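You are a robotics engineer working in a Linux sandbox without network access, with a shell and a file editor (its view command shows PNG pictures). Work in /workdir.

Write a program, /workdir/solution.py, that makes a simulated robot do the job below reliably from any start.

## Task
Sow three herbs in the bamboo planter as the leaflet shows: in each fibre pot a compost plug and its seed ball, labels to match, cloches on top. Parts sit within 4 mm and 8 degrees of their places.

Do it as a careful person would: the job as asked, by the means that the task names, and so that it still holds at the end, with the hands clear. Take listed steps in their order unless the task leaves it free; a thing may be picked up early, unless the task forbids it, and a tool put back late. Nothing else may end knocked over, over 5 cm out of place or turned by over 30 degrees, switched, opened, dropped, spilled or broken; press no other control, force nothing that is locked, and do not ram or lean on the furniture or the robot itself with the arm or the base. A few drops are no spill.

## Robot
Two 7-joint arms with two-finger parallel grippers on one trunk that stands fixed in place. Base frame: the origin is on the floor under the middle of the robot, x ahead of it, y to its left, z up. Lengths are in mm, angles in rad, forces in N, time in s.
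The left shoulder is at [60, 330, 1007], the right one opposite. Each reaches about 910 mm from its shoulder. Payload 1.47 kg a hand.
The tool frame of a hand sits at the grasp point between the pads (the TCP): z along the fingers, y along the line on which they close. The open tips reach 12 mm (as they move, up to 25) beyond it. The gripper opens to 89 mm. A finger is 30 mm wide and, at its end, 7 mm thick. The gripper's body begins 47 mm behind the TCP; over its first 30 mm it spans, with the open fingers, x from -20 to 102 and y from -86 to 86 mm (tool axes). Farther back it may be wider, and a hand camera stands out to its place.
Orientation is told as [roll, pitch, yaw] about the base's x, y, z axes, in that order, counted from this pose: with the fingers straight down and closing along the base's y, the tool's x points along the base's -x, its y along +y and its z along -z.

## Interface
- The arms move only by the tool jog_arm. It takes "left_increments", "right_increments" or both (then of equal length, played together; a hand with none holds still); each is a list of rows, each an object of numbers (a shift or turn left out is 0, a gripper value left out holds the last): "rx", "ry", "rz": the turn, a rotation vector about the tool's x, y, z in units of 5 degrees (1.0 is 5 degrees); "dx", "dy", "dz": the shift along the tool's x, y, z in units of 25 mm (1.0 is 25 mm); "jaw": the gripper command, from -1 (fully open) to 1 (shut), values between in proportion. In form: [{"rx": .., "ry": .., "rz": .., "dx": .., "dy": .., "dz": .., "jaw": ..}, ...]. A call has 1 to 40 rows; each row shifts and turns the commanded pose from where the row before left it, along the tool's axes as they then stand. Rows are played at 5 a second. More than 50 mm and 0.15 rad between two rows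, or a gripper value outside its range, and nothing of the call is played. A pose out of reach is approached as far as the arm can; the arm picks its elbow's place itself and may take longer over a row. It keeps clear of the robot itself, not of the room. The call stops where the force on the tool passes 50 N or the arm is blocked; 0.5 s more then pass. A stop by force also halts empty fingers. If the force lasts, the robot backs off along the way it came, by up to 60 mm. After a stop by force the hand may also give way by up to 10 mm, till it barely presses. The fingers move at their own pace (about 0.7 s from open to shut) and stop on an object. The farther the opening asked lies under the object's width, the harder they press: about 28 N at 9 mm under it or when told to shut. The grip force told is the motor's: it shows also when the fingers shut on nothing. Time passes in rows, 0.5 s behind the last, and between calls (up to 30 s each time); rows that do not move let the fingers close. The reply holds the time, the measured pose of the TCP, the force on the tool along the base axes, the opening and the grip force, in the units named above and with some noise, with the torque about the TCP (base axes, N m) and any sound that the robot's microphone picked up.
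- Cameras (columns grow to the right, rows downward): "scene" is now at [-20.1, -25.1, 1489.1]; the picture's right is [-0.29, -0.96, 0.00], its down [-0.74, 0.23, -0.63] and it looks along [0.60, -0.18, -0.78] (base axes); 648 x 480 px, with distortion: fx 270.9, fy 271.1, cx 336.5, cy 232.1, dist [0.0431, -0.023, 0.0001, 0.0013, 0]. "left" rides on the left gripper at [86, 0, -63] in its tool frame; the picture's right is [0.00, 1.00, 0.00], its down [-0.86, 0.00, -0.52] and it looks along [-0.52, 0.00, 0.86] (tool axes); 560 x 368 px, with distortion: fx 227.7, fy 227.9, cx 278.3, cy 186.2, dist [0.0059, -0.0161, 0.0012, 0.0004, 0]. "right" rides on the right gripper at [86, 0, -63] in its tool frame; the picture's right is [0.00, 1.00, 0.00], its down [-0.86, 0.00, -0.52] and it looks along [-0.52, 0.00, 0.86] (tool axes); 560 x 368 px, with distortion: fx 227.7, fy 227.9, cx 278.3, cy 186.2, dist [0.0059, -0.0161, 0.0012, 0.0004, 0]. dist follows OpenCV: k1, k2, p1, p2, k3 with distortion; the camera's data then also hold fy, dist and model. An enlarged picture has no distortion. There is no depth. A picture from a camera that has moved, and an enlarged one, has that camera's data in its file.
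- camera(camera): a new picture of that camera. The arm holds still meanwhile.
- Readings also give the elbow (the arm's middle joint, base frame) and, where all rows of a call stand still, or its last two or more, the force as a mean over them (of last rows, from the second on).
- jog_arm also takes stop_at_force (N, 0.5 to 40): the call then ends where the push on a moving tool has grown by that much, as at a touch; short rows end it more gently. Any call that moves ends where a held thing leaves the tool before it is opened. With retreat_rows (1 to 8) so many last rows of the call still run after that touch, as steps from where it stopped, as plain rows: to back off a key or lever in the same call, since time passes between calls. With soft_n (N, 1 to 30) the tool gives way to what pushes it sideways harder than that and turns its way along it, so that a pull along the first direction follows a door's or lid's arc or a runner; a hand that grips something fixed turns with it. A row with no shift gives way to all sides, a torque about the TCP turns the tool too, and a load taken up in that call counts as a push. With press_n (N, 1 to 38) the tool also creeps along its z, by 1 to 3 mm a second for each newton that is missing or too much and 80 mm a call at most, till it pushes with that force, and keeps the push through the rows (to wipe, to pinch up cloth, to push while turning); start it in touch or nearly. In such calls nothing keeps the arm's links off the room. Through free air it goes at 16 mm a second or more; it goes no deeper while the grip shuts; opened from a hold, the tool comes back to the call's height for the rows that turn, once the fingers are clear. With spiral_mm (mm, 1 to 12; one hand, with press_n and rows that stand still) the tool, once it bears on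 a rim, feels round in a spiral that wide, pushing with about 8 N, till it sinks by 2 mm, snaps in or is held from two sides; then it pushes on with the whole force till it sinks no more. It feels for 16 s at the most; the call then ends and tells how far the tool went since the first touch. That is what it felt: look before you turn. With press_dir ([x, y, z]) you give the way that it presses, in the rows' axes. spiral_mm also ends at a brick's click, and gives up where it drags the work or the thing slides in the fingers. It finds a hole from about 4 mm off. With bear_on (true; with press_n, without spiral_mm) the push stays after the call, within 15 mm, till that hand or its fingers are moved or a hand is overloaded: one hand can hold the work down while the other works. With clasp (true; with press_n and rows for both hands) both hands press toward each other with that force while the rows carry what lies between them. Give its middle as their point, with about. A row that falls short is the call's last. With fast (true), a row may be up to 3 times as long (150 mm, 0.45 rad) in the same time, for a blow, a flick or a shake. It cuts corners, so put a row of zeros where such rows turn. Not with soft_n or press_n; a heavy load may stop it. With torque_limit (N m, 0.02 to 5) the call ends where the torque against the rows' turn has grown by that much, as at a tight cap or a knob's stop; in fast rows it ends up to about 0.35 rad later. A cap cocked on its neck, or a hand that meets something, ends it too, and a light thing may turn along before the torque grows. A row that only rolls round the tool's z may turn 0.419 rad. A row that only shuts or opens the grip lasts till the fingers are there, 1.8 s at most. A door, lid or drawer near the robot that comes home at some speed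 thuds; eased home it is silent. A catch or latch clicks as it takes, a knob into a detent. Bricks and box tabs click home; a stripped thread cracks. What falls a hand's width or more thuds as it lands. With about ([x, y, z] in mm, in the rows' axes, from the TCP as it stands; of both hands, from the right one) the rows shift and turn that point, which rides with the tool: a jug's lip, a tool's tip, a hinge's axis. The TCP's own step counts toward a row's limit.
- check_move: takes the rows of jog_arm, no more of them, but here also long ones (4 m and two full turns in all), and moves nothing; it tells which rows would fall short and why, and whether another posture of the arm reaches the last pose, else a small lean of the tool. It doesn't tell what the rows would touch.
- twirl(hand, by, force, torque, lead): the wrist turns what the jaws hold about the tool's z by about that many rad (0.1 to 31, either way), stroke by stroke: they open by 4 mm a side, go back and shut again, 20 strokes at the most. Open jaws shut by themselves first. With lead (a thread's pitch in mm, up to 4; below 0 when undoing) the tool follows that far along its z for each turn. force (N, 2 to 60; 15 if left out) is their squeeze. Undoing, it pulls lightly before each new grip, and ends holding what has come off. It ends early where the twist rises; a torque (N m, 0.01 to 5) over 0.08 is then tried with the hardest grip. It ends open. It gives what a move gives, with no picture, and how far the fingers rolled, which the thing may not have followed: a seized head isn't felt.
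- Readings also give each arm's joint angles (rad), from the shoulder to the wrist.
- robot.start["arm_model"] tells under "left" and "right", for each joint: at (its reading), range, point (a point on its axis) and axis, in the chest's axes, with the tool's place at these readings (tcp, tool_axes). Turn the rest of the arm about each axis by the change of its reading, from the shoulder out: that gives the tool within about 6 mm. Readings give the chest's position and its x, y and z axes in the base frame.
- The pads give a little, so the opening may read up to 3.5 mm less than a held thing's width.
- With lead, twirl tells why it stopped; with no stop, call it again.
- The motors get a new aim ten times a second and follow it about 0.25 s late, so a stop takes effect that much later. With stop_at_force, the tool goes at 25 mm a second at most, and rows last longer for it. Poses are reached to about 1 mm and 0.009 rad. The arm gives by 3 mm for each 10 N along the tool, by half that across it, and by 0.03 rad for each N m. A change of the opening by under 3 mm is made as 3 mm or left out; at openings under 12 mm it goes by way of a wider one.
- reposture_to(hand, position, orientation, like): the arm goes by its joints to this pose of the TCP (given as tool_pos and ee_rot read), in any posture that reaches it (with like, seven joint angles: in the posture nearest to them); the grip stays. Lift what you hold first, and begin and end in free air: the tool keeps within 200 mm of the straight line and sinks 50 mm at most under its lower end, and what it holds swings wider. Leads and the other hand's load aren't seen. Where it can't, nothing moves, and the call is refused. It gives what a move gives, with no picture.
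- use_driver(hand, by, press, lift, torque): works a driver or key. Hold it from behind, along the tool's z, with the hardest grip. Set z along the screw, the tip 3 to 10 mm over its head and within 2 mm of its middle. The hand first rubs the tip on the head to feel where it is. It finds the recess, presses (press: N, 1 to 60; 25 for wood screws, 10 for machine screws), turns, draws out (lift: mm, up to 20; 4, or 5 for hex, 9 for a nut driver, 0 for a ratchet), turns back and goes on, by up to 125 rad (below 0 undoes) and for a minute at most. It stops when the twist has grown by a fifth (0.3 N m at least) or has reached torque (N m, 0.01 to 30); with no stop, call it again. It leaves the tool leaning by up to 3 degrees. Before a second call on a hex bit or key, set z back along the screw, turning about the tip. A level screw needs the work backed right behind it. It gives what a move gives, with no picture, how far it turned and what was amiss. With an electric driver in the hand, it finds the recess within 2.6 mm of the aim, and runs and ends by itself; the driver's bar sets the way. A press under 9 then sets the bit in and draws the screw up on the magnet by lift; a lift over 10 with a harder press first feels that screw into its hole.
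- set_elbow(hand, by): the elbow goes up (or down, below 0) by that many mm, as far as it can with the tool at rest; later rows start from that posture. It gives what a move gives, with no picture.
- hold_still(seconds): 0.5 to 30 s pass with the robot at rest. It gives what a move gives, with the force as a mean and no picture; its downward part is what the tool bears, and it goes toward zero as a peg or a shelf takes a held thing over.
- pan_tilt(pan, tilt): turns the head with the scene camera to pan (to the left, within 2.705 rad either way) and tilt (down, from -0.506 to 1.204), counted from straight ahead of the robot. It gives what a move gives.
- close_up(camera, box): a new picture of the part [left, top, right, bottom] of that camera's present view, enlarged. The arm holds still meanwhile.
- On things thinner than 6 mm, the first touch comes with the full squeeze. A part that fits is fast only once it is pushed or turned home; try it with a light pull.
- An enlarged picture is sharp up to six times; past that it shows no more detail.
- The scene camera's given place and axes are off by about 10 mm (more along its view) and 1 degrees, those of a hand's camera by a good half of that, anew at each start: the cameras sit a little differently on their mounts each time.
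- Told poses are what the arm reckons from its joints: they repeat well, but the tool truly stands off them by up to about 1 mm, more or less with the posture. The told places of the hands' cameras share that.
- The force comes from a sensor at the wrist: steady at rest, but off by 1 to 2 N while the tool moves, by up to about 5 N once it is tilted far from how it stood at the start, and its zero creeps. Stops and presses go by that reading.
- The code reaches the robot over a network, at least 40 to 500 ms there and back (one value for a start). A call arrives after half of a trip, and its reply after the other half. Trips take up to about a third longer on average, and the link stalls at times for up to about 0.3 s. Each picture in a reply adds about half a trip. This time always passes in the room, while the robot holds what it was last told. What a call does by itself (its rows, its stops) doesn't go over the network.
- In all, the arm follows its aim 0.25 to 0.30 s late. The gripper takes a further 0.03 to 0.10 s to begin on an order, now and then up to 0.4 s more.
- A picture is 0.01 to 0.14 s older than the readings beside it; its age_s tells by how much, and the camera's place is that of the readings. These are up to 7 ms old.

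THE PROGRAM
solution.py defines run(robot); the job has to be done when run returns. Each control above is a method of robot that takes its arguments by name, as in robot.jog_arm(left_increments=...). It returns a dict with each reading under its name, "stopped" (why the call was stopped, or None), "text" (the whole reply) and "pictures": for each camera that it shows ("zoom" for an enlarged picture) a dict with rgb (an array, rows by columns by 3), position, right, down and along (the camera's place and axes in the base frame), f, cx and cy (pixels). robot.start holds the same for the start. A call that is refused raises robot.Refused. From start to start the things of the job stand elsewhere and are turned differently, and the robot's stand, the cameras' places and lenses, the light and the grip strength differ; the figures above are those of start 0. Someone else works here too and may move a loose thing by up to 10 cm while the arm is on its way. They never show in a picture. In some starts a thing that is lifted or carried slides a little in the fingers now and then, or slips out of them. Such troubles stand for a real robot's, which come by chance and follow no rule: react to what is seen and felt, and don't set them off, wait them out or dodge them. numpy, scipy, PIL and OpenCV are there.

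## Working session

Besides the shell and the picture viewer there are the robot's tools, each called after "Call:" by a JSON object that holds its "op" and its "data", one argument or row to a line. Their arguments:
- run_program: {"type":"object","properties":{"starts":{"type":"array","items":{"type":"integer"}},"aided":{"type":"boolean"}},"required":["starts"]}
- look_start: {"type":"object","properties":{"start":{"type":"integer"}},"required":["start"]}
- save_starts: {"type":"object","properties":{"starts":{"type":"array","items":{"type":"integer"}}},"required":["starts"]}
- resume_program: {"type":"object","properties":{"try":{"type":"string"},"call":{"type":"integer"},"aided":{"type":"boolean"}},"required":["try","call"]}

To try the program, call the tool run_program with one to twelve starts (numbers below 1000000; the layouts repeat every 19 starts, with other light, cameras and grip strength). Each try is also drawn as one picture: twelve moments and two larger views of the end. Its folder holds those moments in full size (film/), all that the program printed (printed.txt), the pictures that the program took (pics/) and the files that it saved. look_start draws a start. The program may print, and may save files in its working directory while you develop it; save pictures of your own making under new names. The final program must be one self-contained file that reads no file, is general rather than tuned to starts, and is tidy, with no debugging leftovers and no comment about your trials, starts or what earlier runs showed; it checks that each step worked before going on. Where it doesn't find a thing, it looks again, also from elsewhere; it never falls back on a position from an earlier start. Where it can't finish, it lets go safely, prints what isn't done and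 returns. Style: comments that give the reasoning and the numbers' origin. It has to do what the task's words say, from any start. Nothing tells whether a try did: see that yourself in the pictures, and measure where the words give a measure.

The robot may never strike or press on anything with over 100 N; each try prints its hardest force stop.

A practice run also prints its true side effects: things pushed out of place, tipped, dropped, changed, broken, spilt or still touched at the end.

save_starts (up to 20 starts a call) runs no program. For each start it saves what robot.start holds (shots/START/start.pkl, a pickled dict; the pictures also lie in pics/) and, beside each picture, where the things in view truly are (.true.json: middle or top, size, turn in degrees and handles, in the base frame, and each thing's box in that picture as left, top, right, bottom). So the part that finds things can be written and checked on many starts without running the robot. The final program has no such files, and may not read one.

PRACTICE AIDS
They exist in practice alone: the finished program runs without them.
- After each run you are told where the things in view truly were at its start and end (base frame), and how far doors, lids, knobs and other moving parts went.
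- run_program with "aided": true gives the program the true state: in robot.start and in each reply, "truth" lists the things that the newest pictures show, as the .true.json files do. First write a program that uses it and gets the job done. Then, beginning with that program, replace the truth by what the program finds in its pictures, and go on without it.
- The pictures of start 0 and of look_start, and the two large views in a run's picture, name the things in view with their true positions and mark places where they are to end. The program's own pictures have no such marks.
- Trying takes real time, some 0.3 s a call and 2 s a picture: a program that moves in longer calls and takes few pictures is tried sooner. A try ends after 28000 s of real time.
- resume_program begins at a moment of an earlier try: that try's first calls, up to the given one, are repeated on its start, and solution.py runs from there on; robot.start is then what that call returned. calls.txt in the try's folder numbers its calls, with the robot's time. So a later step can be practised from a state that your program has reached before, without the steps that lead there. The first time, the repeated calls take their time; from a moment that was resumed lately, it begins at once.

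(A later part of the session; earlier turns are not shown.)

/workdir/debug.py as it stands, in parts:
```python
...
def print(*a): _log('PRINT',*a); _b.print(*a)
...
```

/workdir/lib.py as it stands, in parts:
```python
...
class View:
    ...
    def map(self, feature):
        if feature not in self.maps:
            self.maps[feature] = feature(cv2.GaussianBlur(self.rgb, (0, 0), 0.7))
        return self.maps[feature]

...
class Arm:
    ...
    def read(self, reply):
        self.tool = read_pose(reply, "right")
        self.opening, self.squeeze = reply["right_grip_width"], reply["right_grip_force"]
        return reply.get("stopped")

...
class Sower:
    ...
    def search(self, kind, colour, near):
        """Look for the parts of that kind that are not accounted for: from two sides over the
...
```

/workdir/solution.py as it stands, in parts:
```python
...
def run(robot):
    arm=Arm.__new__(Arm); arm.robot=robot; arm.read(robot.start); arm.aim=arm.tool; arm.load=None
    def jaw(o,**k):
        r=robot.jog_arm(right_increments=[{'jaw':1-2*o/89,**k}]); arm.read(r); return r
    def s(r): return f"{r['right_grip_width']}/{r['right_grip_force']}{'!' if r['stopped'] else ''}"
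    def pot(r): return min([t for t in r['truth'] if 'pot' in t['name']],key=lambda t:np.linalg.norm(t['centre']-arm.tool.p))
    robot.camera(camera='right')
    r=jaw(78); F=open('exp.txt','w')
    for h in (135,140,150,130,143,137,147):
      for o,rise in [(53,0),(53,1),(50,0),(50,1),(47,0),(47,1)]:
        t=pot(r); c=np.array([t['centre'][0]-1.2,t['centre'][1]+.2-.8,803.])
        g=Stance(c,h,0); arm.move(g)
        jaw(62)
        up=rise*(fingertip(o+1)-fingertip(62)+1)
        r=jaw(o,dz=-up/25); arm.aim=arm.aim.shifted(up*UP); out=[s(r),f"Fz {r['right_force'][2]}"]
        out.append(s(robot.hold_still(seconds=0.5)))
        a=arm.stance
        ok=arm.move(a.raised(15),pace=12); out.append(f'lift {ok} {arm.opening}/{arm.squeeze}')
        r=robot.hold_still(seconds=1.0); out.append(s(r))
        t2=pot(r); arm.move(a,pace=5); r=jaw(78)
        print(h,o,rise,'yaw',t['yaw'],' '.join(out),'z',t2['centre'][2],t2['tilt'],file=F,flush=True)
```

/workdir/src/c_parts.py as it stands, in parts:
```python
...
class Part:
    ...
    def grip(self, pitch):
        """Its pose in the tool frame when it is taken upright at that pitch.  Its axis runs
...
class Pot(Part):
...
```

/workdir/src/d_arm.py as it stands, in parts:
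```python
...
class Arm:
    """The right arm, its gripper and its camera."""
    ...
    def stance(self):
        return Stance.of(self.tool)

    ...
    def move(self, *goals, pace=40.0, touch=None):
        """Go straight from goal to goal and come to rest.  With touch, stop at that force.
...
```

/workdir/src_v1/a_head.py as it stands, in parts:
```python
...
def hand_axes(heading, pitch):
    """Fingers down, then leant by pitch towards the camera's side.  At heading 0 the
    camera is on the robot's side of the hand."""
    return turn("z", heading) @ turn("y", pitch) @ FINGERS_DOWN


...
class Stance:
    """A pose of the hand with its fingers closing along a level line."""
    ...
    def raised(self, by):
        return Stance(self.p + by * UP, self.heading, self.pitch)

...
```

Call:
{"op": "resume_program", "data": {
  "try": "014_start1",
  "call": 45,
  "aided": true
}}

```text
start 1: the program ran to its end; ended at 592 s after 338 calls; force stops 0; side effects: none; picture: runs/018_start1/film.png
truly, at the start (base frame, mm): bamboo planter middle [675.0, -230.0, 757.0], turned -47.0 degrees; fibre pot middle [362.0, -131.0, 769.0], turned -35.0 degrees; compost plug middle [315.0, -64.0, 761.0], turned -23.0 degrees; red seed ball middle [555.0, -277.0, 761.0], turned -31.0 degrees; red basil label middle [649.0, -365.0, 794.0], turned -45.0 degrees; clear cloche middle [747.0, -478.0, 780.0], turned -50.0 degrees; fibre pot middle [450.0, -68.0, 769.0], turned -31.0 degrees; compost plug middle [389.0, -17.0, 761.0], turned -42.0 degrees; yellow seed ball middle [470.0, -225.0, 761.0], turned -31.0 degrees; yellow dill label middle [684.0, -401.0, 794.0], turned -45.0 degrees; clear cloche middle [818.0, -401.0, 780.0], turned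 -51.0 degrees; fibre pot middle [550.0, -27.0, 769.0], turned -31.0 degrees; compost plug middle [479.0, 78.0, 761.0], turned -43.0 degrees; blue seed ball middle [512.0, -251.0, 761.0], turned -31.0 degrees; blue parsley label middle [614.0, -330.0, 794.0], turned -45.0 degrees; clear cloche middle [842.0, -550.0, 780.0], turned -50.0 degrees
truly, at the end (base frame, mm): bamboo planter middle [675.0, -230.0, 757.0], turned -47.0 degrees; fibre pot middle [362.0, -131.0, 769.0], turned -35.0 degrees; compost plug middle [315.0, -64.0, 761.0], turned -23.0 degrees; red seed ball middle [555.0, -277.0, 761.0], turned -31.0 degrees; red basil label middle [649.0, -365.0, 794.0], turned -45.0 degrees; clear cloche middle [747.0, -478.0, 780.0], turned -50.0 degrees; fibre pot middle [439.0, -88.0, 769.0], turned -21.0 degrees; compost plug middle [389.0, -17.0, 761.0], turned -42.0 degrees; yellow seed ball middle [470.0, -225.0, 761.0], turned -31.0 degrees; yellow dill label middle [684.0, -401.0, 794.0], turned -45.0 degrees; clear cloche middle [818.0, -401.0, 780.0], turned -51.0 degrees; fibre pot middle [728.0, -302.0, 777.0], turned -30.0 degrees; compost plug middle [479.0, 78.0, 761.0], turned -43.0 degrees; blue seed ball middle [512.0, -251.0, 761.0], turned -31.0 degrees; blue parsley label middle [614.0, -330.0, 794.0], turned -45.0 degrees; clear cloche middle [842.0, -550.0, 780.0], turned -50.0 degrees
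```

```bash
cd /workdir && sort -k2,3 -s runs/018_start1/exp.txt
```

```text
135 47 0 yaw -30.0 50.2/7.9 Fz 3.2 49.0/8.7 lift True 49.0/7.8 49.0/7.4 z 782.0 0
140 47 0 yaw -25.0 50.2/7.7 Fz 3.5 49.0/8.4 lift True 49.0/8.2 49.0/7.7 z 783.0 0
150 47 0 yaw -21.0 48.3/10.5 Fz 3.5 49.0/8.0 lift True 49.0/7.2 49.0/6.6 z 781.0 0
130 47 0 yaw -16.0 49.8/9.0 Fz 2.3 49.8/9.0 lift True 52.1/3.1 49.0/8.9 z 783.0 0
143 47 0 yaw -22.0 48.3/9.5 Fz 3.0 48.6/6.9 lift True 48.6/6.2 48.6/6.6 z 782.0 0
137 47 0 yaw -28.0 48.3/5.4 Fz 1.7 49.0/6.4 lift True 48.6/6.5 48.6/6.3 z 783.0 0
147 47 0 yaw -24.0 48.3/10.5 Fz 3.2 49.0/7.5 lift True 49.0/7.2 49.0/7.2 z 783.0 1
135 47 1 yaw -30.0 49.8/7.3 Fz -0.1 48.6/8.0 lift True 48.6/8.6 48.6/8.4 z 785.0 1
140 47 1 yaw -26.0 49.8/8.4 Fz -0.5 49.0/7.9 lift True 49.0/7.7 49.0/8.0 z 785.0 0
150 47 1 yaw -19.0 48.3/3.5 Fz -0.2 49.0/6.5 lift True 49.0/7.4 49.0/6.9 z 784.0 1
130 47 1 yaw -16.0 49.8/8.5 Fz -0.3 49.8/8.4 lift True 49.8/7.5 49.8/8.3 z 785.0 0
143 47 1 yaw -22.0 48.6/6.2 Fz -0.9 48.6/6.6 lift True 48.6/6.2 48.6/6.2 z 785.0 0
137 47 1 yaw -27.0 47.9/1.9 Fz -0.4 49.0/6.6 lift True 49.0/5.6 49.0/6.1 z 785.0 0
147 47 1 yaw -23.0 49.8/7.5 Fz -0.9 49.0/7.0 lift True 49.0/6.8 49.0/6.8 z 785.0 0
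135 50 0 yaw -30.0 51.7/9.9 Fz 3.9 52.1/7.2 lift True 51.7/5.8 51.7/6.7 z 784.0 0
140 50 0 yaw -25.0 51.3/5.4 Fz 2.5 51.3/5.3 lift True 51.3/4.8 51.3/4.8 z 784.0 0
150 50 0 yaw -25.0 51.7/8.4 Fz 3.8 52.4/6.8 lift True 52.1/5.4 52.1/6.1 z 784.0 0
130 50 0 yaw -17.0 50.9/2.1 Fz 1.8 51.7/6.1 lift True 51.7/5.3 51.7/5.7 z 783.0 0
143 50 0 yaw -17.0 52.1/4.7 Fz 2.2 52.1/5.0 lift True 51.7/4.0 51.7/3.9 z 783.0 0
137 50 0 yaw -24.0 51.3/6.0 Fz 2.2 51.3/5.1 lift False 48.3/0.3 50.2/0.1 z 769.0 0
147 50 0 yaw -27.0 51.7/4.7 Fz 1.8 51.7/4.8 lift True 51.7/5.0 51.7/4.4 z 783.0 0
135 50 1 yaw -30.0 52.1/12.0 Fz -0.2 53.2/13.3 lift False 52.1/4.9 51.7/4.6 z 774.0 0
140 50 1 yaw -25.0 51.3/5.2 Fz 0.4 51.3/4.7 lift True 51.3/5.3 51.3/5.8 z 785.0 0
150 50 1 yaw -24.0 52.1/10.6 Fz 0.2 52.4/11.2 lift False 49.8/0.7 49.8/0.3 z 769.0 0
130 50 1 yaw -16.0 52.8/7.4 Fz -0.5 51.7/5.2 lift True 51.7/4.6 51.7/5.2 z 786.0 0
143 50 1 yaw -18.0 50.9/7.1 Fz -0.5 51.3/6.5 lift False 50.9/7.8 51.3/0.1 z 769.0 0
137 50 1 yaw -29.0 49.8/5.2 Fz -0.8 49.8/5.5 lift True 49.8/5.2 49.8/4.9 z 783.0 0
147 50 1 yaw -26.0 50.2/6.1 Fz -0.5 50.2/6.2 lift True 50.2/6.2 50.2/6.5 z 785.0 0
135 53 0 yaw -31.0 52.8/13.5 Fz 4.8 52.8/7.6 lift True 54.0/3.8 54.0/3.9 z 784.0 0
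140 53 0 yaw -30.0 54.3/2.5! Fz -0.2 55.1/9.0 lift False 62.7/0.1 52.8/0.5 z 767.0 0
150 53 0 yaw -25.0 54.3/3.6 Fz 1.9 54.3/3.5 lift True 54.3/3.7 54.3/3.4 z 783.0 0
130 53 0 yaw -17.0 54.7/5.0! Fz 0.8 54.0/2.9 lift True 54.0/3.3 54.0/2.9 z 784.0 0
143 53 0 yaw -15.0 54.0/3.0 Fz 1.2 54.0/3.0 lift True 54.0/2.4 54.0/2.6 z 784.0 0
137 53 0 yaw -22.0 54.7/4.4! Fz 0.6 54.0/2.4 lift True 54.0/2.0 54.0/2.3 z 784.0 0
147 53 0 yaw -28.0 54.0/3.2 Fz 1.5 54.0/3.1 lift True 54.0/2.4 54.0/2.9 z 784.0 0
135 53 1 yaw -30.0 54.3/3.9 Fz -0.1 54.3/3.2 lift True 54.3/3.9 54.3/3.2 z 785.0 0
140 53 1 yaw -27.0 55.9/0.6! Fz -0.2 53.2/3.3 lift True 52.8/3.2 52.8/3.1 z 781.0 0
150 53 1 yaw -25.0 54.3/2.9 Fz 0.3 54.3/3.7 lift True 54.3/3.3 54.3/3.6 z 784.0 0
130 53 1 yaw -17.0 54.0/2.7 Fz -0.3 54.0/2.5 lift True 54.0/3.0 54.0/3.2 z 785.0 0
143 53 1 yaw -16.0 54.0/3.5 Fz -0.9 54.0/1.8 lift True 54.0/2.8 54.0/2.2 z 785.0 0
137 53 1 yaw -23.0 54.0/3.1 Fz -0.7 53.6/1.9 lift True 53.6/2.0 53.6/2.5 z 785.0 0
147 53 1 yaw -27.0 54.0/1.8 Fz -0.7 54.0/2.3 lift True 54.0/2.6 54.0/2.4 z 785.0 0
```

```bash
cd /workdir && for f in runs/008_start1/log.txt runs/013_start1/log.txt runs/004_start0/printed.txt runs/006_start3/printed.txt runs/006_start6/printed.txt; do echo == $f; grep -B3 -A1 "left the tool" $f | cut -c1-220 | head -14; done; grep -n "jaws 62" runs/014_start2/log.txt runs/014_start6/log.txt| head -4; sed -i 's/for h in (135,140,150,130,143,137,147):/for h in (135,140,150,130,143,137,147,132,145,139,128,152):/; s/\[(53,0),(53,1),(50,0),(50,1),(47,0),(47,1)\]/[(53,0),(50,1),(47,0),(47,1)]/; s/-1.2,t/,t/; s/+.2-.8,803/,803/' solution.py
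```

```text
== runs/008_start1/log.txt
pot1.0 MOVED fibre pot [362.0, -131.0, 769.0] -> [388.0, -188.0, 769.0] tilt 0 yaw -35.0 -25.0 t 35.4 hand [362.3, -131.3, 840.9]
pot1.0 MOVED fibre pot [388.0, -188.0, 769.0] -> [392.0, -195.0, 769.0] tilt 0 yaw -25.0 -25.0 t 35.4 hand [362.3, -131.3, 840.9]
pot1.0 EMPTY (53.2, 18.3)
pot1.1 60.8 go [ 727.7 -301.2  878.2] 133.0 0 err [-91.   29.1   0.7] [-0.2  0.1  0. ] F [-0.3, -0.4, 0.8] w 54.0 2.5 q [ 0.   0.5  0.1  1.7 -0.1  1.   1. ] ['stopped in row 7 (right hand): the held thing left th ['stopp
pot1.1 LOST at [636.7, -272.1, 878.9] 60.8 54.0 2.5
--
pot0.0 MOVED fibre pot [638.0, -272.0, 803.0] -> [596.0, -279.0, 773.0] tilt 61 yaw -32.0 21.0 t 81.0 hand [667.9, -236.7, 852.1]
pot0.0 ok pitch 0 grip (54.0, 5.1) 54.0 4.2 [-0.2 -0.4 35.5] (array([-1. , -0.3, 34.6]), 0) (array([-1.1,  0.2, 35.1]), 0)
pot-1.0 EMPTY (50.2, 0.1)
pot-1.1 grip ['stopped in row 1 (right hand): the held thing left the tool; the commanded pose is now the measured one']
pot-1.1 ok pitch 0 grip (55.9, 4.4) 53.6 3.2 [-0.5  0.5 33.6] (array([-0.4, -0.6, 34. ]), 0) (array([ 0.1, -0.9, 34. ]), 0)
--
ball0.0 ok pitch 0 grip (17.9, 15.8) 17.9 15.3 [-0.4 -0.1 20.4] (array([-0.6, -1.2, 20.1]), 1) (array([ 0.9, -0.7, 20.6]), 1)
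ball0.0 BAD [ -1.7  -5.2 791. ] 33
== runs/013_start1/log.txt
[61 129s]   fit 22 fibre pot m 0.86 seen 1.00 d [ 0.88 -0.58 -0.06] tilt 0.0 | est-true [-2.31  0.39 -1.7 ] tilt 0
[62 131s]   move [447.7 -67.6 801.6] 135 0.0 top 802 {'pace': 6.0, 'touch': 4.0} err [ 0.2  0.1 -0.4] [-0.2  0.1 -0.1] q [-0.1  0.4  0.7  2.2 -0.4  0.7  1.7] F [-0.1, 0.4, 0.1] 
[63 133s]   jaws 62.0 62.3 0.1
[64 134s]    reply ['stopped in row 1 (right hand): the held thing left the tool; the commanded pose is now the measured one'] [447.9, -67.3, 801.1] [-0.3, 0.2, 0.3] 56.2
[64 134s]   jaws 53.0 56.2 7.3
== runs/004_start0/printed.txt
   T fibre pot [466.0, -88.0, 764.0] -46.0 79 [721.0, 807.0]
   T fibre pot [633.0, 6.0, 769.0] -67.0 0 [740.0, 798.0]
go [ 731.5 -277.3  842.8] 135 0 err [ 0.4 -1.   1.5] [-0.1 -0.1 -0. ] None t 42.3 F [0.1, 0.1, 0.1] w 58.4 1.0 q [-0.3  1.   0.7  1.1 -0.6  1.3  1.1] []
go [ 731.5 -277.3  802.8] 135 0 err [ 1.  -1.1  5.9] [-0.1 -0.1 -0. ] stopped in row 9 (right hand): the held thing left the tool; the commanded pose is now the measured one t 45.0 F [-0.4, -0.4, 0.0] w 58.4 1.2 q [-0.3 
grip 72 -> 71.9 0.1 [731.6, -278.2, 807.7] F [-0.4, -0.1, -0.2] []
== runs/006_start3/printed.txt
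pot0.0 EMPTY (52.5, 0.0)
pot0.0 MOVED fibre pot [481.0, -95.0, 769.0] -> [456.0, -12.0, 769.0] tilt 0 yaw -35.0 -34.0 t 55.7 hand [480.3, -95.1, 877.9]
pot0.1 ok pitch 0 grip (54.8, 4.8) 54.8 4.8 [-0.7  1.  35.5] (array([-1.6, -0.6, 34.7]), 0) (array([-0.3,  1.1, 35.2]), 1)
pot-1.0 85.2 go [565.   23.  833.2] 142.0 0 err [ 0.2  0.1 -1.4] [-0.3  0.5 -0. ] F [-0.2, -0.1, -0.1] w 52.9 0.1 q [-0.   0.8  0.9  1.5 -0.7  1.1  1.7] ['stopped in row 2 (right hand): the held thing left the too ['stop
pot-1.0 LOST at [565.2, 23.1, 831.8] 85.2 52.9 0.1
== runs/006_start6/printed.txt
pot1.0 SLID pitch 0 grip (54.8, 4.0) 54.8 3.8 [-0.6 -0.4 35.2] (array([-0.,  2., 35.]), 1) (array([-0.1,  2.2, 36. ]), 1)
pot0.0 ok pitch 0 grip (54.5, 4.7) 53.9 4.3 [-0.3  0.  36. ] (array([-1.4,  0.8, 35.6]), 2) (array([-0.4,  2. , 36.3]), 1)
pot-1.0 grip ['stopped in row 1 (right hand): the held thing left the tool; the commanded pose is now the measured one']
pot-1.0 ok pitch 0 grip (57.7, 10.4) 54.5 4.0 [ 0.   0.3 34.5] (array([ 0.8,  1.2, 34.5]), 1) (array([ 0.6,  1.3, 34.5]), 1)
runs/014_start2/log.txt:12:[21 57s]   jaws 62.0 62.0 0.1
runs/014_start2/log.txt:30:[35 81s]   jaws 62.0 61.7 0.0
runs/014_start2/log.txt:50:[51 106s]   jaws 62.0 62.0 0.2
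runs/014_start6/log.txt:13:[22 60s]   jaws 62.0 62.1 0.1
```

Call:
{"op": "resume_program", "data": {
  "try": "014_start2",
  "call": 21,
  "aided": true
}}

```text
start 2: the program ran to its end; ended at 595 s after 386 calls; force stops 0; side effects: none; picture: runs/019_start2/film.png
truly, at the start (base frame, mm): bamboo planter middle [650.0, -238.0, 757.0], turned -51.0 degrees; fibre pot middle [393.0, -155.0, 769.0], turned -65.0 degrees; compost plug middle [311.0, -63.0, 761.0], turned -13.0 degrees; red seed ball middle [531.0, -322.0, 761.0], turned -44.0 degrees; red basil label middle [626.0, -399.0, 794.0], turned -52.0 degrees; clear cloche middle [736.0, -513.0, 780.0], turned -48.0 degrees; fibre pot middle [475.0, -97.0, 769.0], turned -37.0 degrees; compost plug middle [407.0, -55.0, 761.0], turned -38.0 degrees; yellow seed ball middle [459.0, -253.0, 761.0], turned -44.0 degrees; yellow dill label middle [657.0, -438.0, 794.0], turned -52.0 degrees; clear cloche middle [848.0, -357.0, 780.0], turned -48.0 degrees; fibre pot middle [542.0, -25.0, 769.0], turned -34.0 degrees; compost plug middle [487.0, 55.0, 761.0], turned -9.0 degrees; blue seed ball middle [495.0, -288.0, 761.0], turned -44.0 degrees; blue parsley label middle [595.0, -360.0, 794.0], turned -52.0 degrees; clear cloche middle [867.0, -540.0, 780.0], turned -28.0 degrees
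truly, at the end (base frame, mm): bamboo planter middle [650.0, -238.0, 757.0], turned -51.0 degrees; fibre pot middle [393.0, -155.0, 769.0], turned -65.0 degrees; compost plug middle [311.0, -63.0, 761.0], turned -13.0 degrees; red seed ball middle [531.0, -322.0, 761.0], turned -44.0 degrees; red basil label middle [626.0, -399.0, 794.0], turned -52.0 degrees; clear cloche middle [736.0, -513.0, 780.0], turned -48.0 degrees; fibre pot middle [477.0, -105.0, 769.0], turned -29.0 degrees; compost plug middle [407.0, -55.0, 761.0], turned -38.0 degrees; yellow seed ball middle [459.0, -253.0, 761.0], turned -44.0 degrees; yellow dill label middle [657.0, -438.0, 794.0], turned -52.0 degrees; clear cloche middle [848.0, -357.0, 780.0], turned -48.0 degrees; fibre pot middle [542.0, -25.0, 769.0], turned -34.0 degrees; compost plug middle [487.0, 55.0, 761.0], turned -9.0 degrees; blue seed ball middle [495.0, -288.0, 761.0], turned -44.0 degrees; blue parsley label middle [595.0, -360.0, 794.0], turned -52.0 degrees; clear cloche middle [867.0, -540.0, 780.0], turned -28.0 degrees
```

```bash
cd /workdir && sort -k2,3 -s runs/019_start2/exp.txt
```

```text
135 47 0 yaw -36.0 51.1/9.5 Fz 3.3 50.5/11.6 lift True 49.9/9.7 49.9/9.9 z 783.0 0
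140 47 0 yaw -32.0 50.8/10.0 Fz 3.4 50.5/9.6 lift True 50.5/9.2 50.5/9.5 z 783.0 0
150 47 0 yaw -31.0 50.8/11.6 Fz 5.2 50.8/11.4 lift True 50.5/10.4 50.5/10.0 z 783.0 0
130 47 0 yaw -33.0 49.6/9.4 Fz 3.4 49.6/9.6 lift True 49.6/8.7 49.6/8.7 z 783.0 0
143 47 0 yaw -35.0 50.5/11.9 Fz 5.4 50.5/10.7 lift True 49.9/10.6 49.9/10.3 z 782.0 0
137 47 0 yaw -31.0 49.6/9.2 Fz 3.2 49.6/9.1 lift True 49.6/8.3 49.6/8.0 z 783.0 0
147 47 0 yaw -28.0 50.5/9.8 Fz 4.4 50.5/9.4 lift True 49.9/9.3 49.9/8.7 z 783.0 0
132 47 0 yaw -29.0 49.6/9.4 Fz 3.4 49.6/9.1 lift True 49.6/8.6 49.6/8.5 z 784.0 0
145 47 0 yaw -31.0 50.5/9.8 Fz 4.0 50.5/10.0 lift True 49.9/9.4 49.9/9.1 z 783.0 0
139 47 0 yaw -27.0 49.3/9.0 Fz 3.4 49.3/9.1 lift True 49.9/7.4 49.6/6.9 z 783.0 0
128 47 0 yaw -27.0 50.5/10.0 Fz 5.7 50.5/10.0 lift True 49.9/9.3 49.9/9.4 z 783.0 0
152 47 0 yaw -29.0 50.5/10.8 Fz 4.8 50.5/10.5 lift True 49.9/10.0 49.9/9.6 z 783.0 0
135 47 1 yaw -35.0 50.8/8.7 Fz 0.2 49.9/10.4 lift True 49.9/10.0 49.9/9.9 z 785.0 0
140 47 1 yaw -31.0 50.5/11.9 Fz 3.4 49.9/10.5 lift True 49.9/9.2 49.9/9.9 z 783.0 0
150 47 1 yaw -31.0 49.9/9.9 Fz 0.1 49.9/10.0 lift True 49.9/9.8 49.9/10.1 z 784.0 0
130 47 1 yaw -34.0 49.9/8.6 Fz -0.1 49.3/7.7 lift True 49.3/8.4 49.3/8.7 z 785.0 1
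143 47 1 yaw -35.0 50.5/9.2 Fz 0.4 50.5/9.3 lift True 50.5/9.6 50.5/9.1 z 784.0 0
137 47 1 yaw -30.0 49.6/8.3 Fz 0.2 49.6/8.3 lift True 49.6/8.8 49.6/8.4 z 785.0 0
147 47 1 yaw -28.0 50.8/8.4 Fz 0.1 49.9/9.7 lift True 49.9/9.8 49.9/10.4 z 784.0 0
132 47 1 yaw -30.0 49.6/9.3 Fz 0.5 49.6/7.9 lift True 49.6/8.9 49.6/8.8 z 785.0 0
145 47 1 yaw -31.0 49.9/11.4 Fz 0.5 49.9/9.7 lift True 49.9/9.9 49.9/9.9 z 785.0 0
139 47 1 yaw -27.0 49.6/7.6 Fz 0.8 49.6/7.6 lift True 49.6/7.6 49.6/8.1 z 785.0 1
128 47 1 yaw -28.0 49.9/10.4 Fz 0.7 49.9/9.6 lift True 49.9/9.7 49.9/10.3 z 785.0 0
152 47 1 yaw -29.0 50.5/12.2 Fz 0.7 49.9/10.2 lift True 49.9/9.4 49.9/10.6 z 785.0 0
135 50 1 yaw -37.0 52.7/6.2 Fz -0.1 52.7/7.3 lift True 52.7/6.1 52.7/7.0 z 785.0 0
140 50 1 yaw -32.0 52.4/6.0 Fz 0.1 52.4/6.3 lift True 52.4/6.1 52.4/6.5 z 784.0 0
150 50 1 yaw -30.0 52.1/7.8 Fz 0.3 52.1/6.6 lift True 52.1/7.2 52.1/7.8 z 785.0 0
130 50 1 yaw -31.0 52.4/6.3 Fz 0.3 52.1/6.3 lift True 52.1/5.7 52.1/5.8 z 785.0 0
143 50 1 yaw -35.0 52.4/5.9 Fz 0.2 52.4/6.3 lift True 52.4/6.3 52.4/6.4 z 785.0 0
137 50 1 yaw -32.0 52.1/5.1 Fz 0.1 52.1/5.0 lift True 52.1/5.2 52.1/5.2 z 785.0 0
147 50 1 yaw -29.0 52.4/6.1 Fz 0.1 52.4/5.7 lift True 52.4/5.9 52.4/5.4 z 785.0 0
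132 50 1 yaw -28.0 52.1/5.8 Fz -0.1 52.1/5.6 lift True 52.1/5.5 52.1/5.8 z 785.0 0
145 50 1 yaw -31.0 52.7/5.6 Fz 0.5 52.1/6.1 lift True 52.1/5.8 52.1/6.5 z 785.0 0
139 50 1 yaw -29.0 51.5/5.5 Fz 0.6 51.5/5.3 lift True 51.5/5.1 51.5/4.7 z 785.0 0
128 50 1 yaw -27.0 52.1/6.6 Fz 0.7 52.1/6.9 lift True 52.1/6.3 52.1/6.2 z 785.0 0
152 50 1 yaw -29.0 51.5/6.7 Fz 0.8 52.1/6.4 lift True 52.1/6.1 52.1/5.7 z 785.0 1
135 53 0 yaw -37.0 54.9/4.6 Fz 1.6 55.2/4.0 lift True 54.9/4.3 54.9/3.9 z 783.0 0
140 53 0 yaw -33.0 54.9/3.7 Fz 2.6 54.9/3.8 lift True 54.9/3.2 54.9/3.4 z 783.0 0
150 53 0 yaw -30.0 54.9/4.5 Fz 1.8 54.9/3.7 lift True 54.9/3.8 54.9/3.9 z 784.0 0
130 53 0 yaw -31.0 54.2/3.8 Fz 2.6 54.2/3.6 lift True 53.9/3.2 53.9/3.4 z 783.0 0
143 53 0 yaw -35.0 54.9/4.2 Fz 2.3 54.9/4.2 lift True 54.9/3.9 54.9/3.6 z 783.0 0
137 53 0 yaw -34.0 53.9/5.2 Fz 3.7 54.2/2.7 lift True 54.2/2.5 54.2/2.8 z 784.0 1
147 53 0 yaw -29.0 54.2/3.7 Fz 3.0 54.9/4.6 lift True 54.2/3.6 54.2/3.4 z 783.0 1
132 53 0 yaw -27.0 53.9/4.2 Fz 1.1 53.9/3.7 lift True 53.9/3.6 53.9/3.5 z 783.0 0
145 53 0 yaw -32.0 54.9/3.9 Fz 2.6 54.9/3.9 lift True 54.2/3.9 54.2/3.1 z 783.0 1
139 53 0 yaw -30.0 54.2/2.8 Fz 2.4 54.2/2.9 lift True 54.2/2.9 54.2/2.5 z 783.0 0
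128 53 0 yaw -26.0 54.9/4.4 Fz 3.3 54.9/3.7 lift True 54.9/3.7 54.9/2.5 z 783.0 0
152 53 0 yaw -29.0 54.9/4.0 Fz 3.2 54.9/3.5 lift True 54.9/3.6 54.9/2.9 z 783.0 0
```

```bash
cd /workdir && cat > solution.py <<'E'
import numpy as np
def run(robot):
    def jaw(o):
        r=robot.jog_arm(right_increments=[{'jaw':1-2*o/89}])
        ex=[l[:100] for l in r['text'].split('\n') if not l.startswith(('left','right','chest','head','time'))]
        print(o,r['right_grip_width'],r['right_grip_force'],r['right_force'],ex)
    for o in (47,44,41):
        jaw(62); jaw(o); robot.hold_still(seconds=10)
    jaw(78)
    robot.jog_arm(right_increments=[{'dz':-1}]*2)
E
```

```text
(no output)
```

Call:
{"op": "resume_program", "data": {
  "try": "014_start2",
  "call": 21
}}

```text
start 2: the program ran to its end; ended at 98 s after 11 calls; force stops 0; side effects: sow pot broken; picture: runs/020_start2/film.png
truly, at the start (base frame, mm): bamboo planter middle [650.0, -238.0, 757.0], turned -51.0 degrees; fibre pot middle [393.0, -155.0, 769.0], turned -65.0 degrees; compost plug middle [311.0, -63.0, 761.0], turned -13.0 degrees; red seed ball middle [531.0, -322.0, 761.0], turned -44.0 degrees; red basil label middle [626.0, -399.0, 794.0], turned -52.0 degrees; clear cloche middle [736.0, -513.0, 780.0], turned -48.0 degrees; fibre pot middle [475.0, -97.0, 769.0], turned -37.0 degrees; compost plug middle [407.0, -55.0, 761.0], turned -38.0 degrees; yellow seed ball middle [459.0, -253.0, 761.0], turned -44.0 degrees; yellow dill label middle [657.0, -438.0, 794.0], turned -52.0 degrees; clear cloche middle [848.0, -357.0, 780.0], turned -48.0 degrees; fibre pot middle [542.0, -25.0, 769.0], turned -34.0 degrees; compost plug middle [487.0, 55.0, 761.0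], turned -9.0 degrees; blue seed ball middle [495.0, -288.0, 761.0], turned -44.0 degrees; blue parsley label middle [595.0, -360.0, 794.0], turned -52.0 degrees; clear cloche middle [867.0, -540.0, 780.0], turned -28.0 degrees
truly, at the end (base frame, mm): bamboo planter middle [650.0, -238.0, 757.0], turned -51.0 degrees; fibre pot middle [393.0, -155.0, 769.0], turned -65.0 degrees; compost plug middle [311.0, -63.0, 761.0], turned -13.0 degrees; red basil label middle [626.0, -399.0, 794.0], turned -52.0 degrees; clear cloche middle [736.0, -513.0, 780.0], turned -48.0 degrees; fibre pot middle [476.0, -97.0, 769.0], turned -35.0 degrees; compost plug middle [407.0, -55.0, 761.0], turned -38.0 degrees; yellow seed ball middle [459.0, -253.0, 761.0], turned -44.0 degrees; yellow dill label middle [657.0, -438.0, 794.0], turned -52.0 degrees; clear cloche middle [848.0, -357.0, 780.0], turned -48.0 degrees; fibre pot middle [542.0, -25.0, 769.0], turned -34.0 degrees; compost plug middle [487.0, 55.0, 761.0], turned -9.0 degrees; blue parsley label middle [595.0, -360.0, 794.0], turned -52.0 degrees; clear cloche middle [867.0, -540.0, 780.0], turned -28.0 degrees; seed ball board middle [495.0, -288.0, 747.0], turned -44.0 degrees; label block middle [625.0, -400.0, 755.0], turned -52.0 degrees
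62 62.0 0.0 [0.0, 0.2, -0.1] []
47 51.1 9.7 [-0.8, -0.4, 4.0] []
62 62.3 0.1 [0.2, 0.0, 0.2] []
44 49.6 11.0 [-0.6, -0.4, 3.5] []
62 61.7 0.0 [0.2, 0.2, -0.3] []
41 46.5 12.6 [-0.4, 0.1, 3.5] ['heard: crack']
78 78.1 0.1 [0.0, 0.0, 0.0] []
```

```bash
cd /workdir && for s in 1 2 3 4 5 6; do echo "== $s"; grep -E "INSPECT" runs/014_start$s/log.txt | awk '{printf "%s:%s ", $(NF-5)=="]"?$4:$4, $0~/x/?"":""}' >/dev/null; python - <<E
import re
L=open('runs/014_start$s/log.txt').read().split('\n')
out=[]
for i,l in enumerate(L):
    m=re.search(r'fit \d+ (.*) m (\S+) seen (\S+) d \[(.*?)\] tilt (\S+) \| est-true \[(.*?)\] tilt (\S+)',l)
    if m and i+1<len(L) and 'planter' in L[i+1]:
        d=[float(x) for x in m[4].split()]
        if max(map(abs,d))>2 or float(m[5])>2.5 or float(m[7])>2.5: print('  ',l[:170])
print('  miss',[ (m[1][-5:],float(m[2])) for l in L for m in [re.search(r'INSPECT (.*) \d (\S+) \[',l)] if m and float(m[2])>1.5])
E
done; grep -B22 "does not stay" runs/014_start3/log.txt | cut -c1-200 | grep -E "fit|PRINT|move"
```

```text
== 1
  miss [('e pot', 1.67), ('label', 1.82)]
== 2
   [115 212s]   fit 34 blue seed ball m 1.00 seen 0.39 d [-0.85  0.29 -0.01] tilt 0.4 | est-true [-0.65  0.53 -1.74] tilt 3
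   [127 231s]   fit 37 yellow seed ball m 1.00 seen 0.37 d [ 0.13 -0.99  0.36] tilt 0.1 | est-true [-0.74  1.14 -1.36] tilt 3
  miss [('label', 1.85)]
== 3
   [226 388s]   fit 63 cloche m 0.85 seen 0.39 d [2.59 0.05 0.33] tilt 1.6 | est-true [ 0.24 -0.49 -1.06] tilt 0
   [259 450s]   fit 77 cloche m 0.85 seen 0.40 d [ 2.22 -0.14  0.7 ] tilt 1.4 | est-true [ 0.21 -0.66 -1.59] tilt 0
  miss [(' plug', 2.44), (' ball', 1.92)]
== 4
  miss [(' plug', 2.04)]
== 5
   [177 312s]   fit 50 red label m 1.00 seen 0.50 d [-3.65 -0.09  0.03] tilt 1.5 | est-true [-1.87 -0.07 -2.12] tilt 0
   [229 390s]   fit 64 blue label m 0.98 seen 0.48 d [-0.13 -0.67 -0.  ] tilt 0.3 | est-true [-3.09  2.98  0.09] tilt 5
   [234 396s]   fit 65 blue label m 0.98 seen 0.48 d [-0.27 -0.15 -0.  ] tilt 0.3 | est-true [-3.    3.13  0.11] tilt 5
   [239 402s]   fit 66 blue label m 0.98 seen 0.47 d [ 0.75  0.04 -0.  ] tilt 0.7 | est-true [-2.91  3.35  0.11] tilt 5
   [244 408s]   fit 67 blue label m 0.99 seen 0.49 d [ 1.35  0.05 -0.  ] tilt 0.8 | est-true [-2.72  1.86 -0.25] tilt 5
   [249 414s]   fit 68 blue label m 0.98 seen 0.50 d [ 0.18 -0.   -0.  ] tilt 0.3 | est-true [-2.68  2.15 -0.11] tilt 4
   [254 420s]   fit 69 blue label m 0.98 seen 0.48 d [-1.65 -0.23  0.01] tilt 0.8 | est-true [-3.03  3.16  0.32] tilt 4
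   [276 456s]   fit 74 blue label m 0.98 seen 0.48 d [ 0.06 -0.6  -0.  ] tilt 0.5 | est-true [-5.01  4.33 -3.22] tilt 6
   [283 465s]   fit 75 blue label m 0.99 seen 0.49 d [ 0.82 -0.06 -0.  ] tilt 0.4 | est-true [-4.35  4.46 -2.87] tilt 5
   [288 471s]   fit 76 blue label m 0.99 seen 0.49 d [ 0.52 -0.13  0.  ] tilt 0.7 | est-true [-4.86  4.22 -3.  ] tilt 5
   [298 483s]   fit 77 blue label m 0.98 seen 0.48 d [-0.73 -0.13  0.  ] tilt 0.5 | est-true [-4.71  5.03 -2.95] tilt 4
   [303 490s]   fit 78 blue label m 0.98 seen 0.50 d [1.64 0.12 0.  ] tilt 0.8 | est-true [-4.06  4.19 -2.42] tilt 4
   [308 496s]   fit 79 blue label m 0.98 seen 0.49 d [-0.08 -0.11 -0.  ] tilt 0.4 | est-true [-3.89  3.71 -2.83] tilt 4
   [330 532s]   fit 84 blue label m 0.98 seen 0.49 d [-1.25 -0.77 -0.  ] tilt 0.4 | est-true [-5.45  5.54 -3.02] tilt 6
   [337 541s]   fit 85 blue label m 0.99 seen 0.49 d [-0.43 -0.07  0.  ] tilt 0.5 | est-true [-5.5   6.03 -3.22] tilt 6
   [347 553s]   fit 86 blue label m 0.98 seen 0.50 d [1.62 0.06 0.01] tilt 1.1 | est-true [-4.74  5.33 -2.41] tilt 6
   [352 559s]   fit 87 blue label m 0.99 seen 0.52 d [ 1.65 -0.   -0.  ] tilt 0.9 | est-true [-4.17  3.99 -2.26] tilt 5
   [360 569s]   fit 88 blue label m 0.98 seen 0.51 d [-0.23 -0.09 -0.  ] tilt 0.5 | est-true [-4.54  4.63 -2.76] tilt 4
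   [365 575s]   fit 89 blue label m 0.99 seen 0.52 d [ 0.55  0.09 -0.  ] tilt 0.7 | est-true [-3.91  3.9  -2.92] tilt 4
   [392 618s]   fit 94 blue label m 0.98 seen 0.49 d [-1.43 -0.48 -0.  ] tilt 0.2 | est-true [-4.16  4.14 -1.97] tilt 6
   [397 624s]   fit 95 blue label m 0.98 seen 0.48 d [-0.27 -0.1   0.  ] tilt 0.5 | est-true [-4.38  5.28 -1.85] tilt 6
   [402 630s]   fit 96 blue label m 0.98 seen 0.48 d [ 0.16 -0.07 -0.  ] tilt 0.4 | est-true [-4.77  4.42 -1.66] tilt 6
   [407 636s]   fit 97 blue label m 0.98 seen 0.49 d [ 0.52 -0.01 -0.  ] tilt 0.2 | est-true [-4.56  4.55 -1.84] tilt 6
   [412 643s]   fit 98 blue label m 0.98 seen 0.49 d [ 0.68  0.04 -0.  ] tilt 0.5 | est-true [-4.76  4.57 -2.11] tilt 6
   [419 651s]   fit 99 blue label m 0.98 seen 0.49 d [ 0.26 -0.01 -0.  ] tilt 0.5 | est-true [-4.33  4.95 -2.34] tilt 5
   [441 688s]   fit 104 blue label m 0.99 seen 0.48 d [-1.04 -0.66 -0.  ] tilt 0.3 | est-true [-4.62  5.52 -3.4 ] tilt 6
   [446 694s]   fit 105 blue label m 0.98 seen 0.48 d [ 0.86 -0.05  0.  ] tilt 0.6 | est-true [-4.86  4.91 -3.61] tilt 6
   [456 706s]   fit 106 blue label m 0.98 seen 0.48 d [ 0.12 -0.01 -0.  ] tilt 0.4 | est-true [-4.58  4.88 -2.74] tilt 5
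   [461 712s]   fit 107 blue label m 0.99 seen 0.49 d [ 0.91 -0.05  0.  ] tilt 0.6 | est-true [-4.59  5.22 -3.3 ] tilt 5
   [466 718s]   fit 108 blue label m 0.98 seen 0.49 d [-0.02 -0.04 -0.  ] tilt 0.3 | est-true [-4.62  4.65 -3.29] tilt 5
   [472 726s]   fit 109 blue label m 0.98 seen 0.50 d [ 0.64  0.06 -0.  ] tilt 0.5 | est-true [-4.45  4.22 -3.26] tilt 5
   [496 766s]   fit 114 blue label m 0.98 seen 0.48 d [-2.54 -0.33  0.01] tilt 0.9 | est-true [-1.45  0.83 -3.32] tilt 5
  miss [(' plug', 2.49), (' ball', 1.74), ('label', 2.16)]
== 6
   [130 240s]   fit 38 yellow seed ball m 1.00 seen 0.39 d [-0.43  0.22  0.02] tilt 0.1 | est-true [-0.78  0.46 -0.01] tilt 3
  miss [('label', 1.68)]
[215 372s]   move [ 653.6 -219.8  910.6] 135 5.0 top 911 {'pace': 15.0} err [-0.2  0.2 -0.1] [ 0.2 -0.2  0. ] q [-0.2  0.5  0.5  1.6 -0.3  1.1  1.2] F [-0.8, 0.6, 0.2] 39.6 0.2 
[216 372s]   fit 60 cloche m 0.89 seen 1.00 d [-0.67  0.    0.04] tilt 1.0 | est-true [-1.3  -0.51 -1.07] tilt 0
[218 377s]   move [ 890.6 -508.4  864.2] 150 45.0 top 910 {'pace': 40.0} err [0.4 0.1 0.3] [-0.   0.1  0. ] q [-0.3  1.2  0.2  0.8 -0.8  0.5  0.9] F [-1.0, -0.1, 0.7] 43.7 0.1 
[219 377s]   fit 61 cloche m 0.92 seen 0.82 d [-3.57 -0.05 -0.02] tilt 0.0 | est-true [-0.25 -0.23 -1.09] tilt 0
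[220 378s]   move [ 887.8 -506.2  864.2] 150 45.0 top 864 {} err [ 0.6 -0.3  0.5] [0.  0.1 0.1] q [-0.3  1.1  0.2  0.9 -0.8  0.5  0.9] F [-1.0, 0.0, 0.6] 43.7 0.0 
[221 378s]   fit 62 cloche m 0.88 seen 0.79 d [-0.04 -0.09 -0.  ] tilt 0.0 | est-true [-0.34 -0.28 -1.09] tilt 0
[222 381s]   move [ 887.7 -506.2  833.2] 150 45.0 top 833 {'pace': 6.0, 'touch': 4.0} err [ 0.9 -0.1  1.2] [0.  0.1 0.1] q [-0.2  1.2  0.1  0.9 -0.8  0.4  0.9] F [-1.2, -0.1, 0.6] 43.7 0.1 
[224 384s]   move [ 888.6 -506.3  868.6] 150 44.9 top 869 {'pace': 12.0} err [-0.1 -0.1 -0.2] [0. 0. 0.] q [-0.3  1.1  0.1  0.9 -0.8  0.5  0.9] F [-1.3, -0.1, 0.4] 17.8 20.5 
[225 388s]   move [ 715.8 -268.   907.6] 135 44.9 top 958 {'pace': 30.0} err [-0.1 -0.5  0.2] [-0.1 -0.2  0.3] q [ 0.2  0.5  0.1  1.7 -1.1  0.8  1.8] F [-1.1, -0.1, 0.4] 17.8 20.3 
[226 388s]   fit 63 cloche m 0.85 seen 0.39 d [2.59 0.05 0.33] tilt 1.6 | est-true [ 0.24 -0.49 -1.06] tilt 0
[227 388s]   fit 64 cloche m 0.83 seen 0.40 d [0.04 0.05 0.18] tilt 1.6 | est-true [ 0.4  -0.46 -0.77] tilt 0
[228 388s]   fit 65 cloche m 0.87 seen 0.39 d [ 0.11 -0.    0.1 ] tilt 1.7 | est-true [-0.55 -0.48 -1.75] tilt 0
[229 388s]   fit 66 cloche m 0.85 seen 0.39 d [ 0.12 -0.05  0.08] tilt 1.7 | est-true [-0.58 -0.51 -1.77] tilt 0
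[229 388s] PRINT Station 3: the cloche does not stay still.
```

```bash
cd /workdir && cat src/a_head.py src/b_view.py src/c_parts.py src/d_arm.py > solution.py && cat >> solution.py <<'E'

def run(robot):
    arm=Arm.__new__(Arm); arm.robot=robot; arm.read(robot.start); arm.aim=arm.tool; arm.load=None
    def jaw(o,**k):
        r=robot.jog_arm(right_increments=[{'jaw':1-2*o/89,**k}]); arm.read(r); return r
    def s(r): return f"{r['right_grip_width']}/{r['right_grip_force']}{'!' if r['stopped'] else ''}"
    def pot(r): return min([t for t in r['truth'] if 'pot' in t['name']],key=lambda t:np.linalg.norm(t['centre']-arm.tool.p))
    robot.camera(camera='right')
    r=jaw(78); F=open('exp.txt','w')
    for h in (135,140,150,130,143,137,147,132,145,139,128,152,134,141,149,131):
      for o,dz,pitch in [(48.5,0,0),(48.5,-7,0),(48.5,0,20),(52,0,0)]:
        t=pot(r); g=Pot().grip(pitch); ax=hand_axes(h,pitch)
        c=np.array([t['centre'][0]-.6,t['centre'][1]-.1,739.+dz])-ax@g.p
        g=Stance(c,h,pitch); arm.move(g.raised(3),g)
        jaw(62)
        r=jaw(o); out=[s(r),f"Fz {r['right_force'][2]}"]
        a=arm.stance; b=a.raised(12); far=Stance(b.p+[50,-30,0],h,pitch)
        ok=arm.move(b,pace=12); out.append(f'lift {ok} {arm.opening}/{arm.squeeze}')
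        ok=arm.move(far,b,pace=30); out.append(f'carry {ok} {arm.opening}/{arm.squeeze}')
        r=robot.hold_still(seconds=0.5); out.append(s(r))
        t2=pot(r); arm.move(arm.stance.raised(-12),pace=5); r=jaw(78)
        print(h,o,dz,pitch,'yaw',t['yaw'],' '.join(out),'z',t2['centre'][2],t2['tilt'],file=F,flush=True)
        if np.linalg.norm((pot(r)['centre']-arm.tool(Pot().grip(pitch).p))[:2])>4:
            arm.move(arm.stance.raised(45)); t=pot(r); arm.move(Stance(np.r_[t['centre'][:2],arm.tool.p[2]],h,0))
E
```

```text
(no output)
```

Call:
{"op": "resume_program", "data": {
  "try": "014_start1",
  "call": 45,
  "aided": true
}}

```text
start 1: the program ran to its end; ended at 944 s after 552 calls; force stops 0; side effects: none; picture: runs/021_start1/film.png
truly, at the start (base frame, mm): bamboo planter middle [675.0, -230.0, 757.0], turned -47.0 degrees; fibre pot middle [362.0, -131.0, 769.0], turned -35.0 degrees; compost plug middle [315.0, -64.0, 761.0], turned -23.0 degrees; red seed ball middle [555.0, -277.0, 761.0], turned -31.0 degrees; red basil label middle [649.0, -365.0, 794.0], turned -45.0 degrees; clear cloche middle [747.0, -478.0, 780.0], turned -50.0 degrees; fibre pot middle [450.0, -68.0, 769.0], turned -31.0 degrees; compost plug middle [389.0, -17.0, 761.0], turned -42.0 degrees; yellow seed ball middle [470.0, -225.0, 761.0], turned -31.0 degrees; yellow dill label middle [684.0, -401.0, 794.0], turned -45.0 degrees; clear cloche middle [818.0, -401.0, 780.0], turned -51.0 degrees; fibre pot middle [550.0, -27.0, 769.0], turned -31.0 degrees; compost plug middle [479.0, 78.0, 761.0], turned -43.0 degrees; blue seed ball middle [512.0, -251.0, 761.0], turned -31.0 degrees; blue parsley label middle [614.0, -330.0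, 794.0], turned -45.0 degrees; clear cloche middle [842.0, -550.0, 780.0], turned -50.0 degrees
truly, at the end (base frame, mm): bamboo planter middle [675.0, -230.0, 757.0], turned -47.0 degrees; fibre pot middle [362.0, -131.0, 769.0], turned -35.0 degrees; compost plug middle [315.0, -64.0, 761.0], turned -23.0 degrees; red seed ball middle [555.0, -277.0, 761.0], turned -31.0 degrees; red basil label middle [649.0, -365.0, 794.0], turned -45.0 degrees; clear cloche middle [747.0, -478.0, 780.0], turned -50.0 degrees; fibre pot middle [530.0, -84.0, 762.0], turned -87.0 degrees; compost plug middle [389.0, -17.0, 761.0], turned -42.0 degrees; yellow seed ball middle [470.0, -225.0, 761.0], turned -31.0 degrees; yellow dill label middle [684.0, -401.0, 794.0], turned -45.0 degrees; clear cloche middle [818.0, -401.0, 780.0], turned -51.0 degrees; fibre pot middle [728.0, -302.0, 777.0], turned -30.0 degrees; compost plug middle [479.0, 78.0, 761.0], turned -43.0 degrees; blue seed ball middle [512.0, -251.0, 761.0], turned -31.0 degrees; blue parsley label middle [614.0, -330.0, 794.0], turned -45.0 degrees; clear cloche middle [842.0, -550.0, 780.0], turned -50.0 degrees
```

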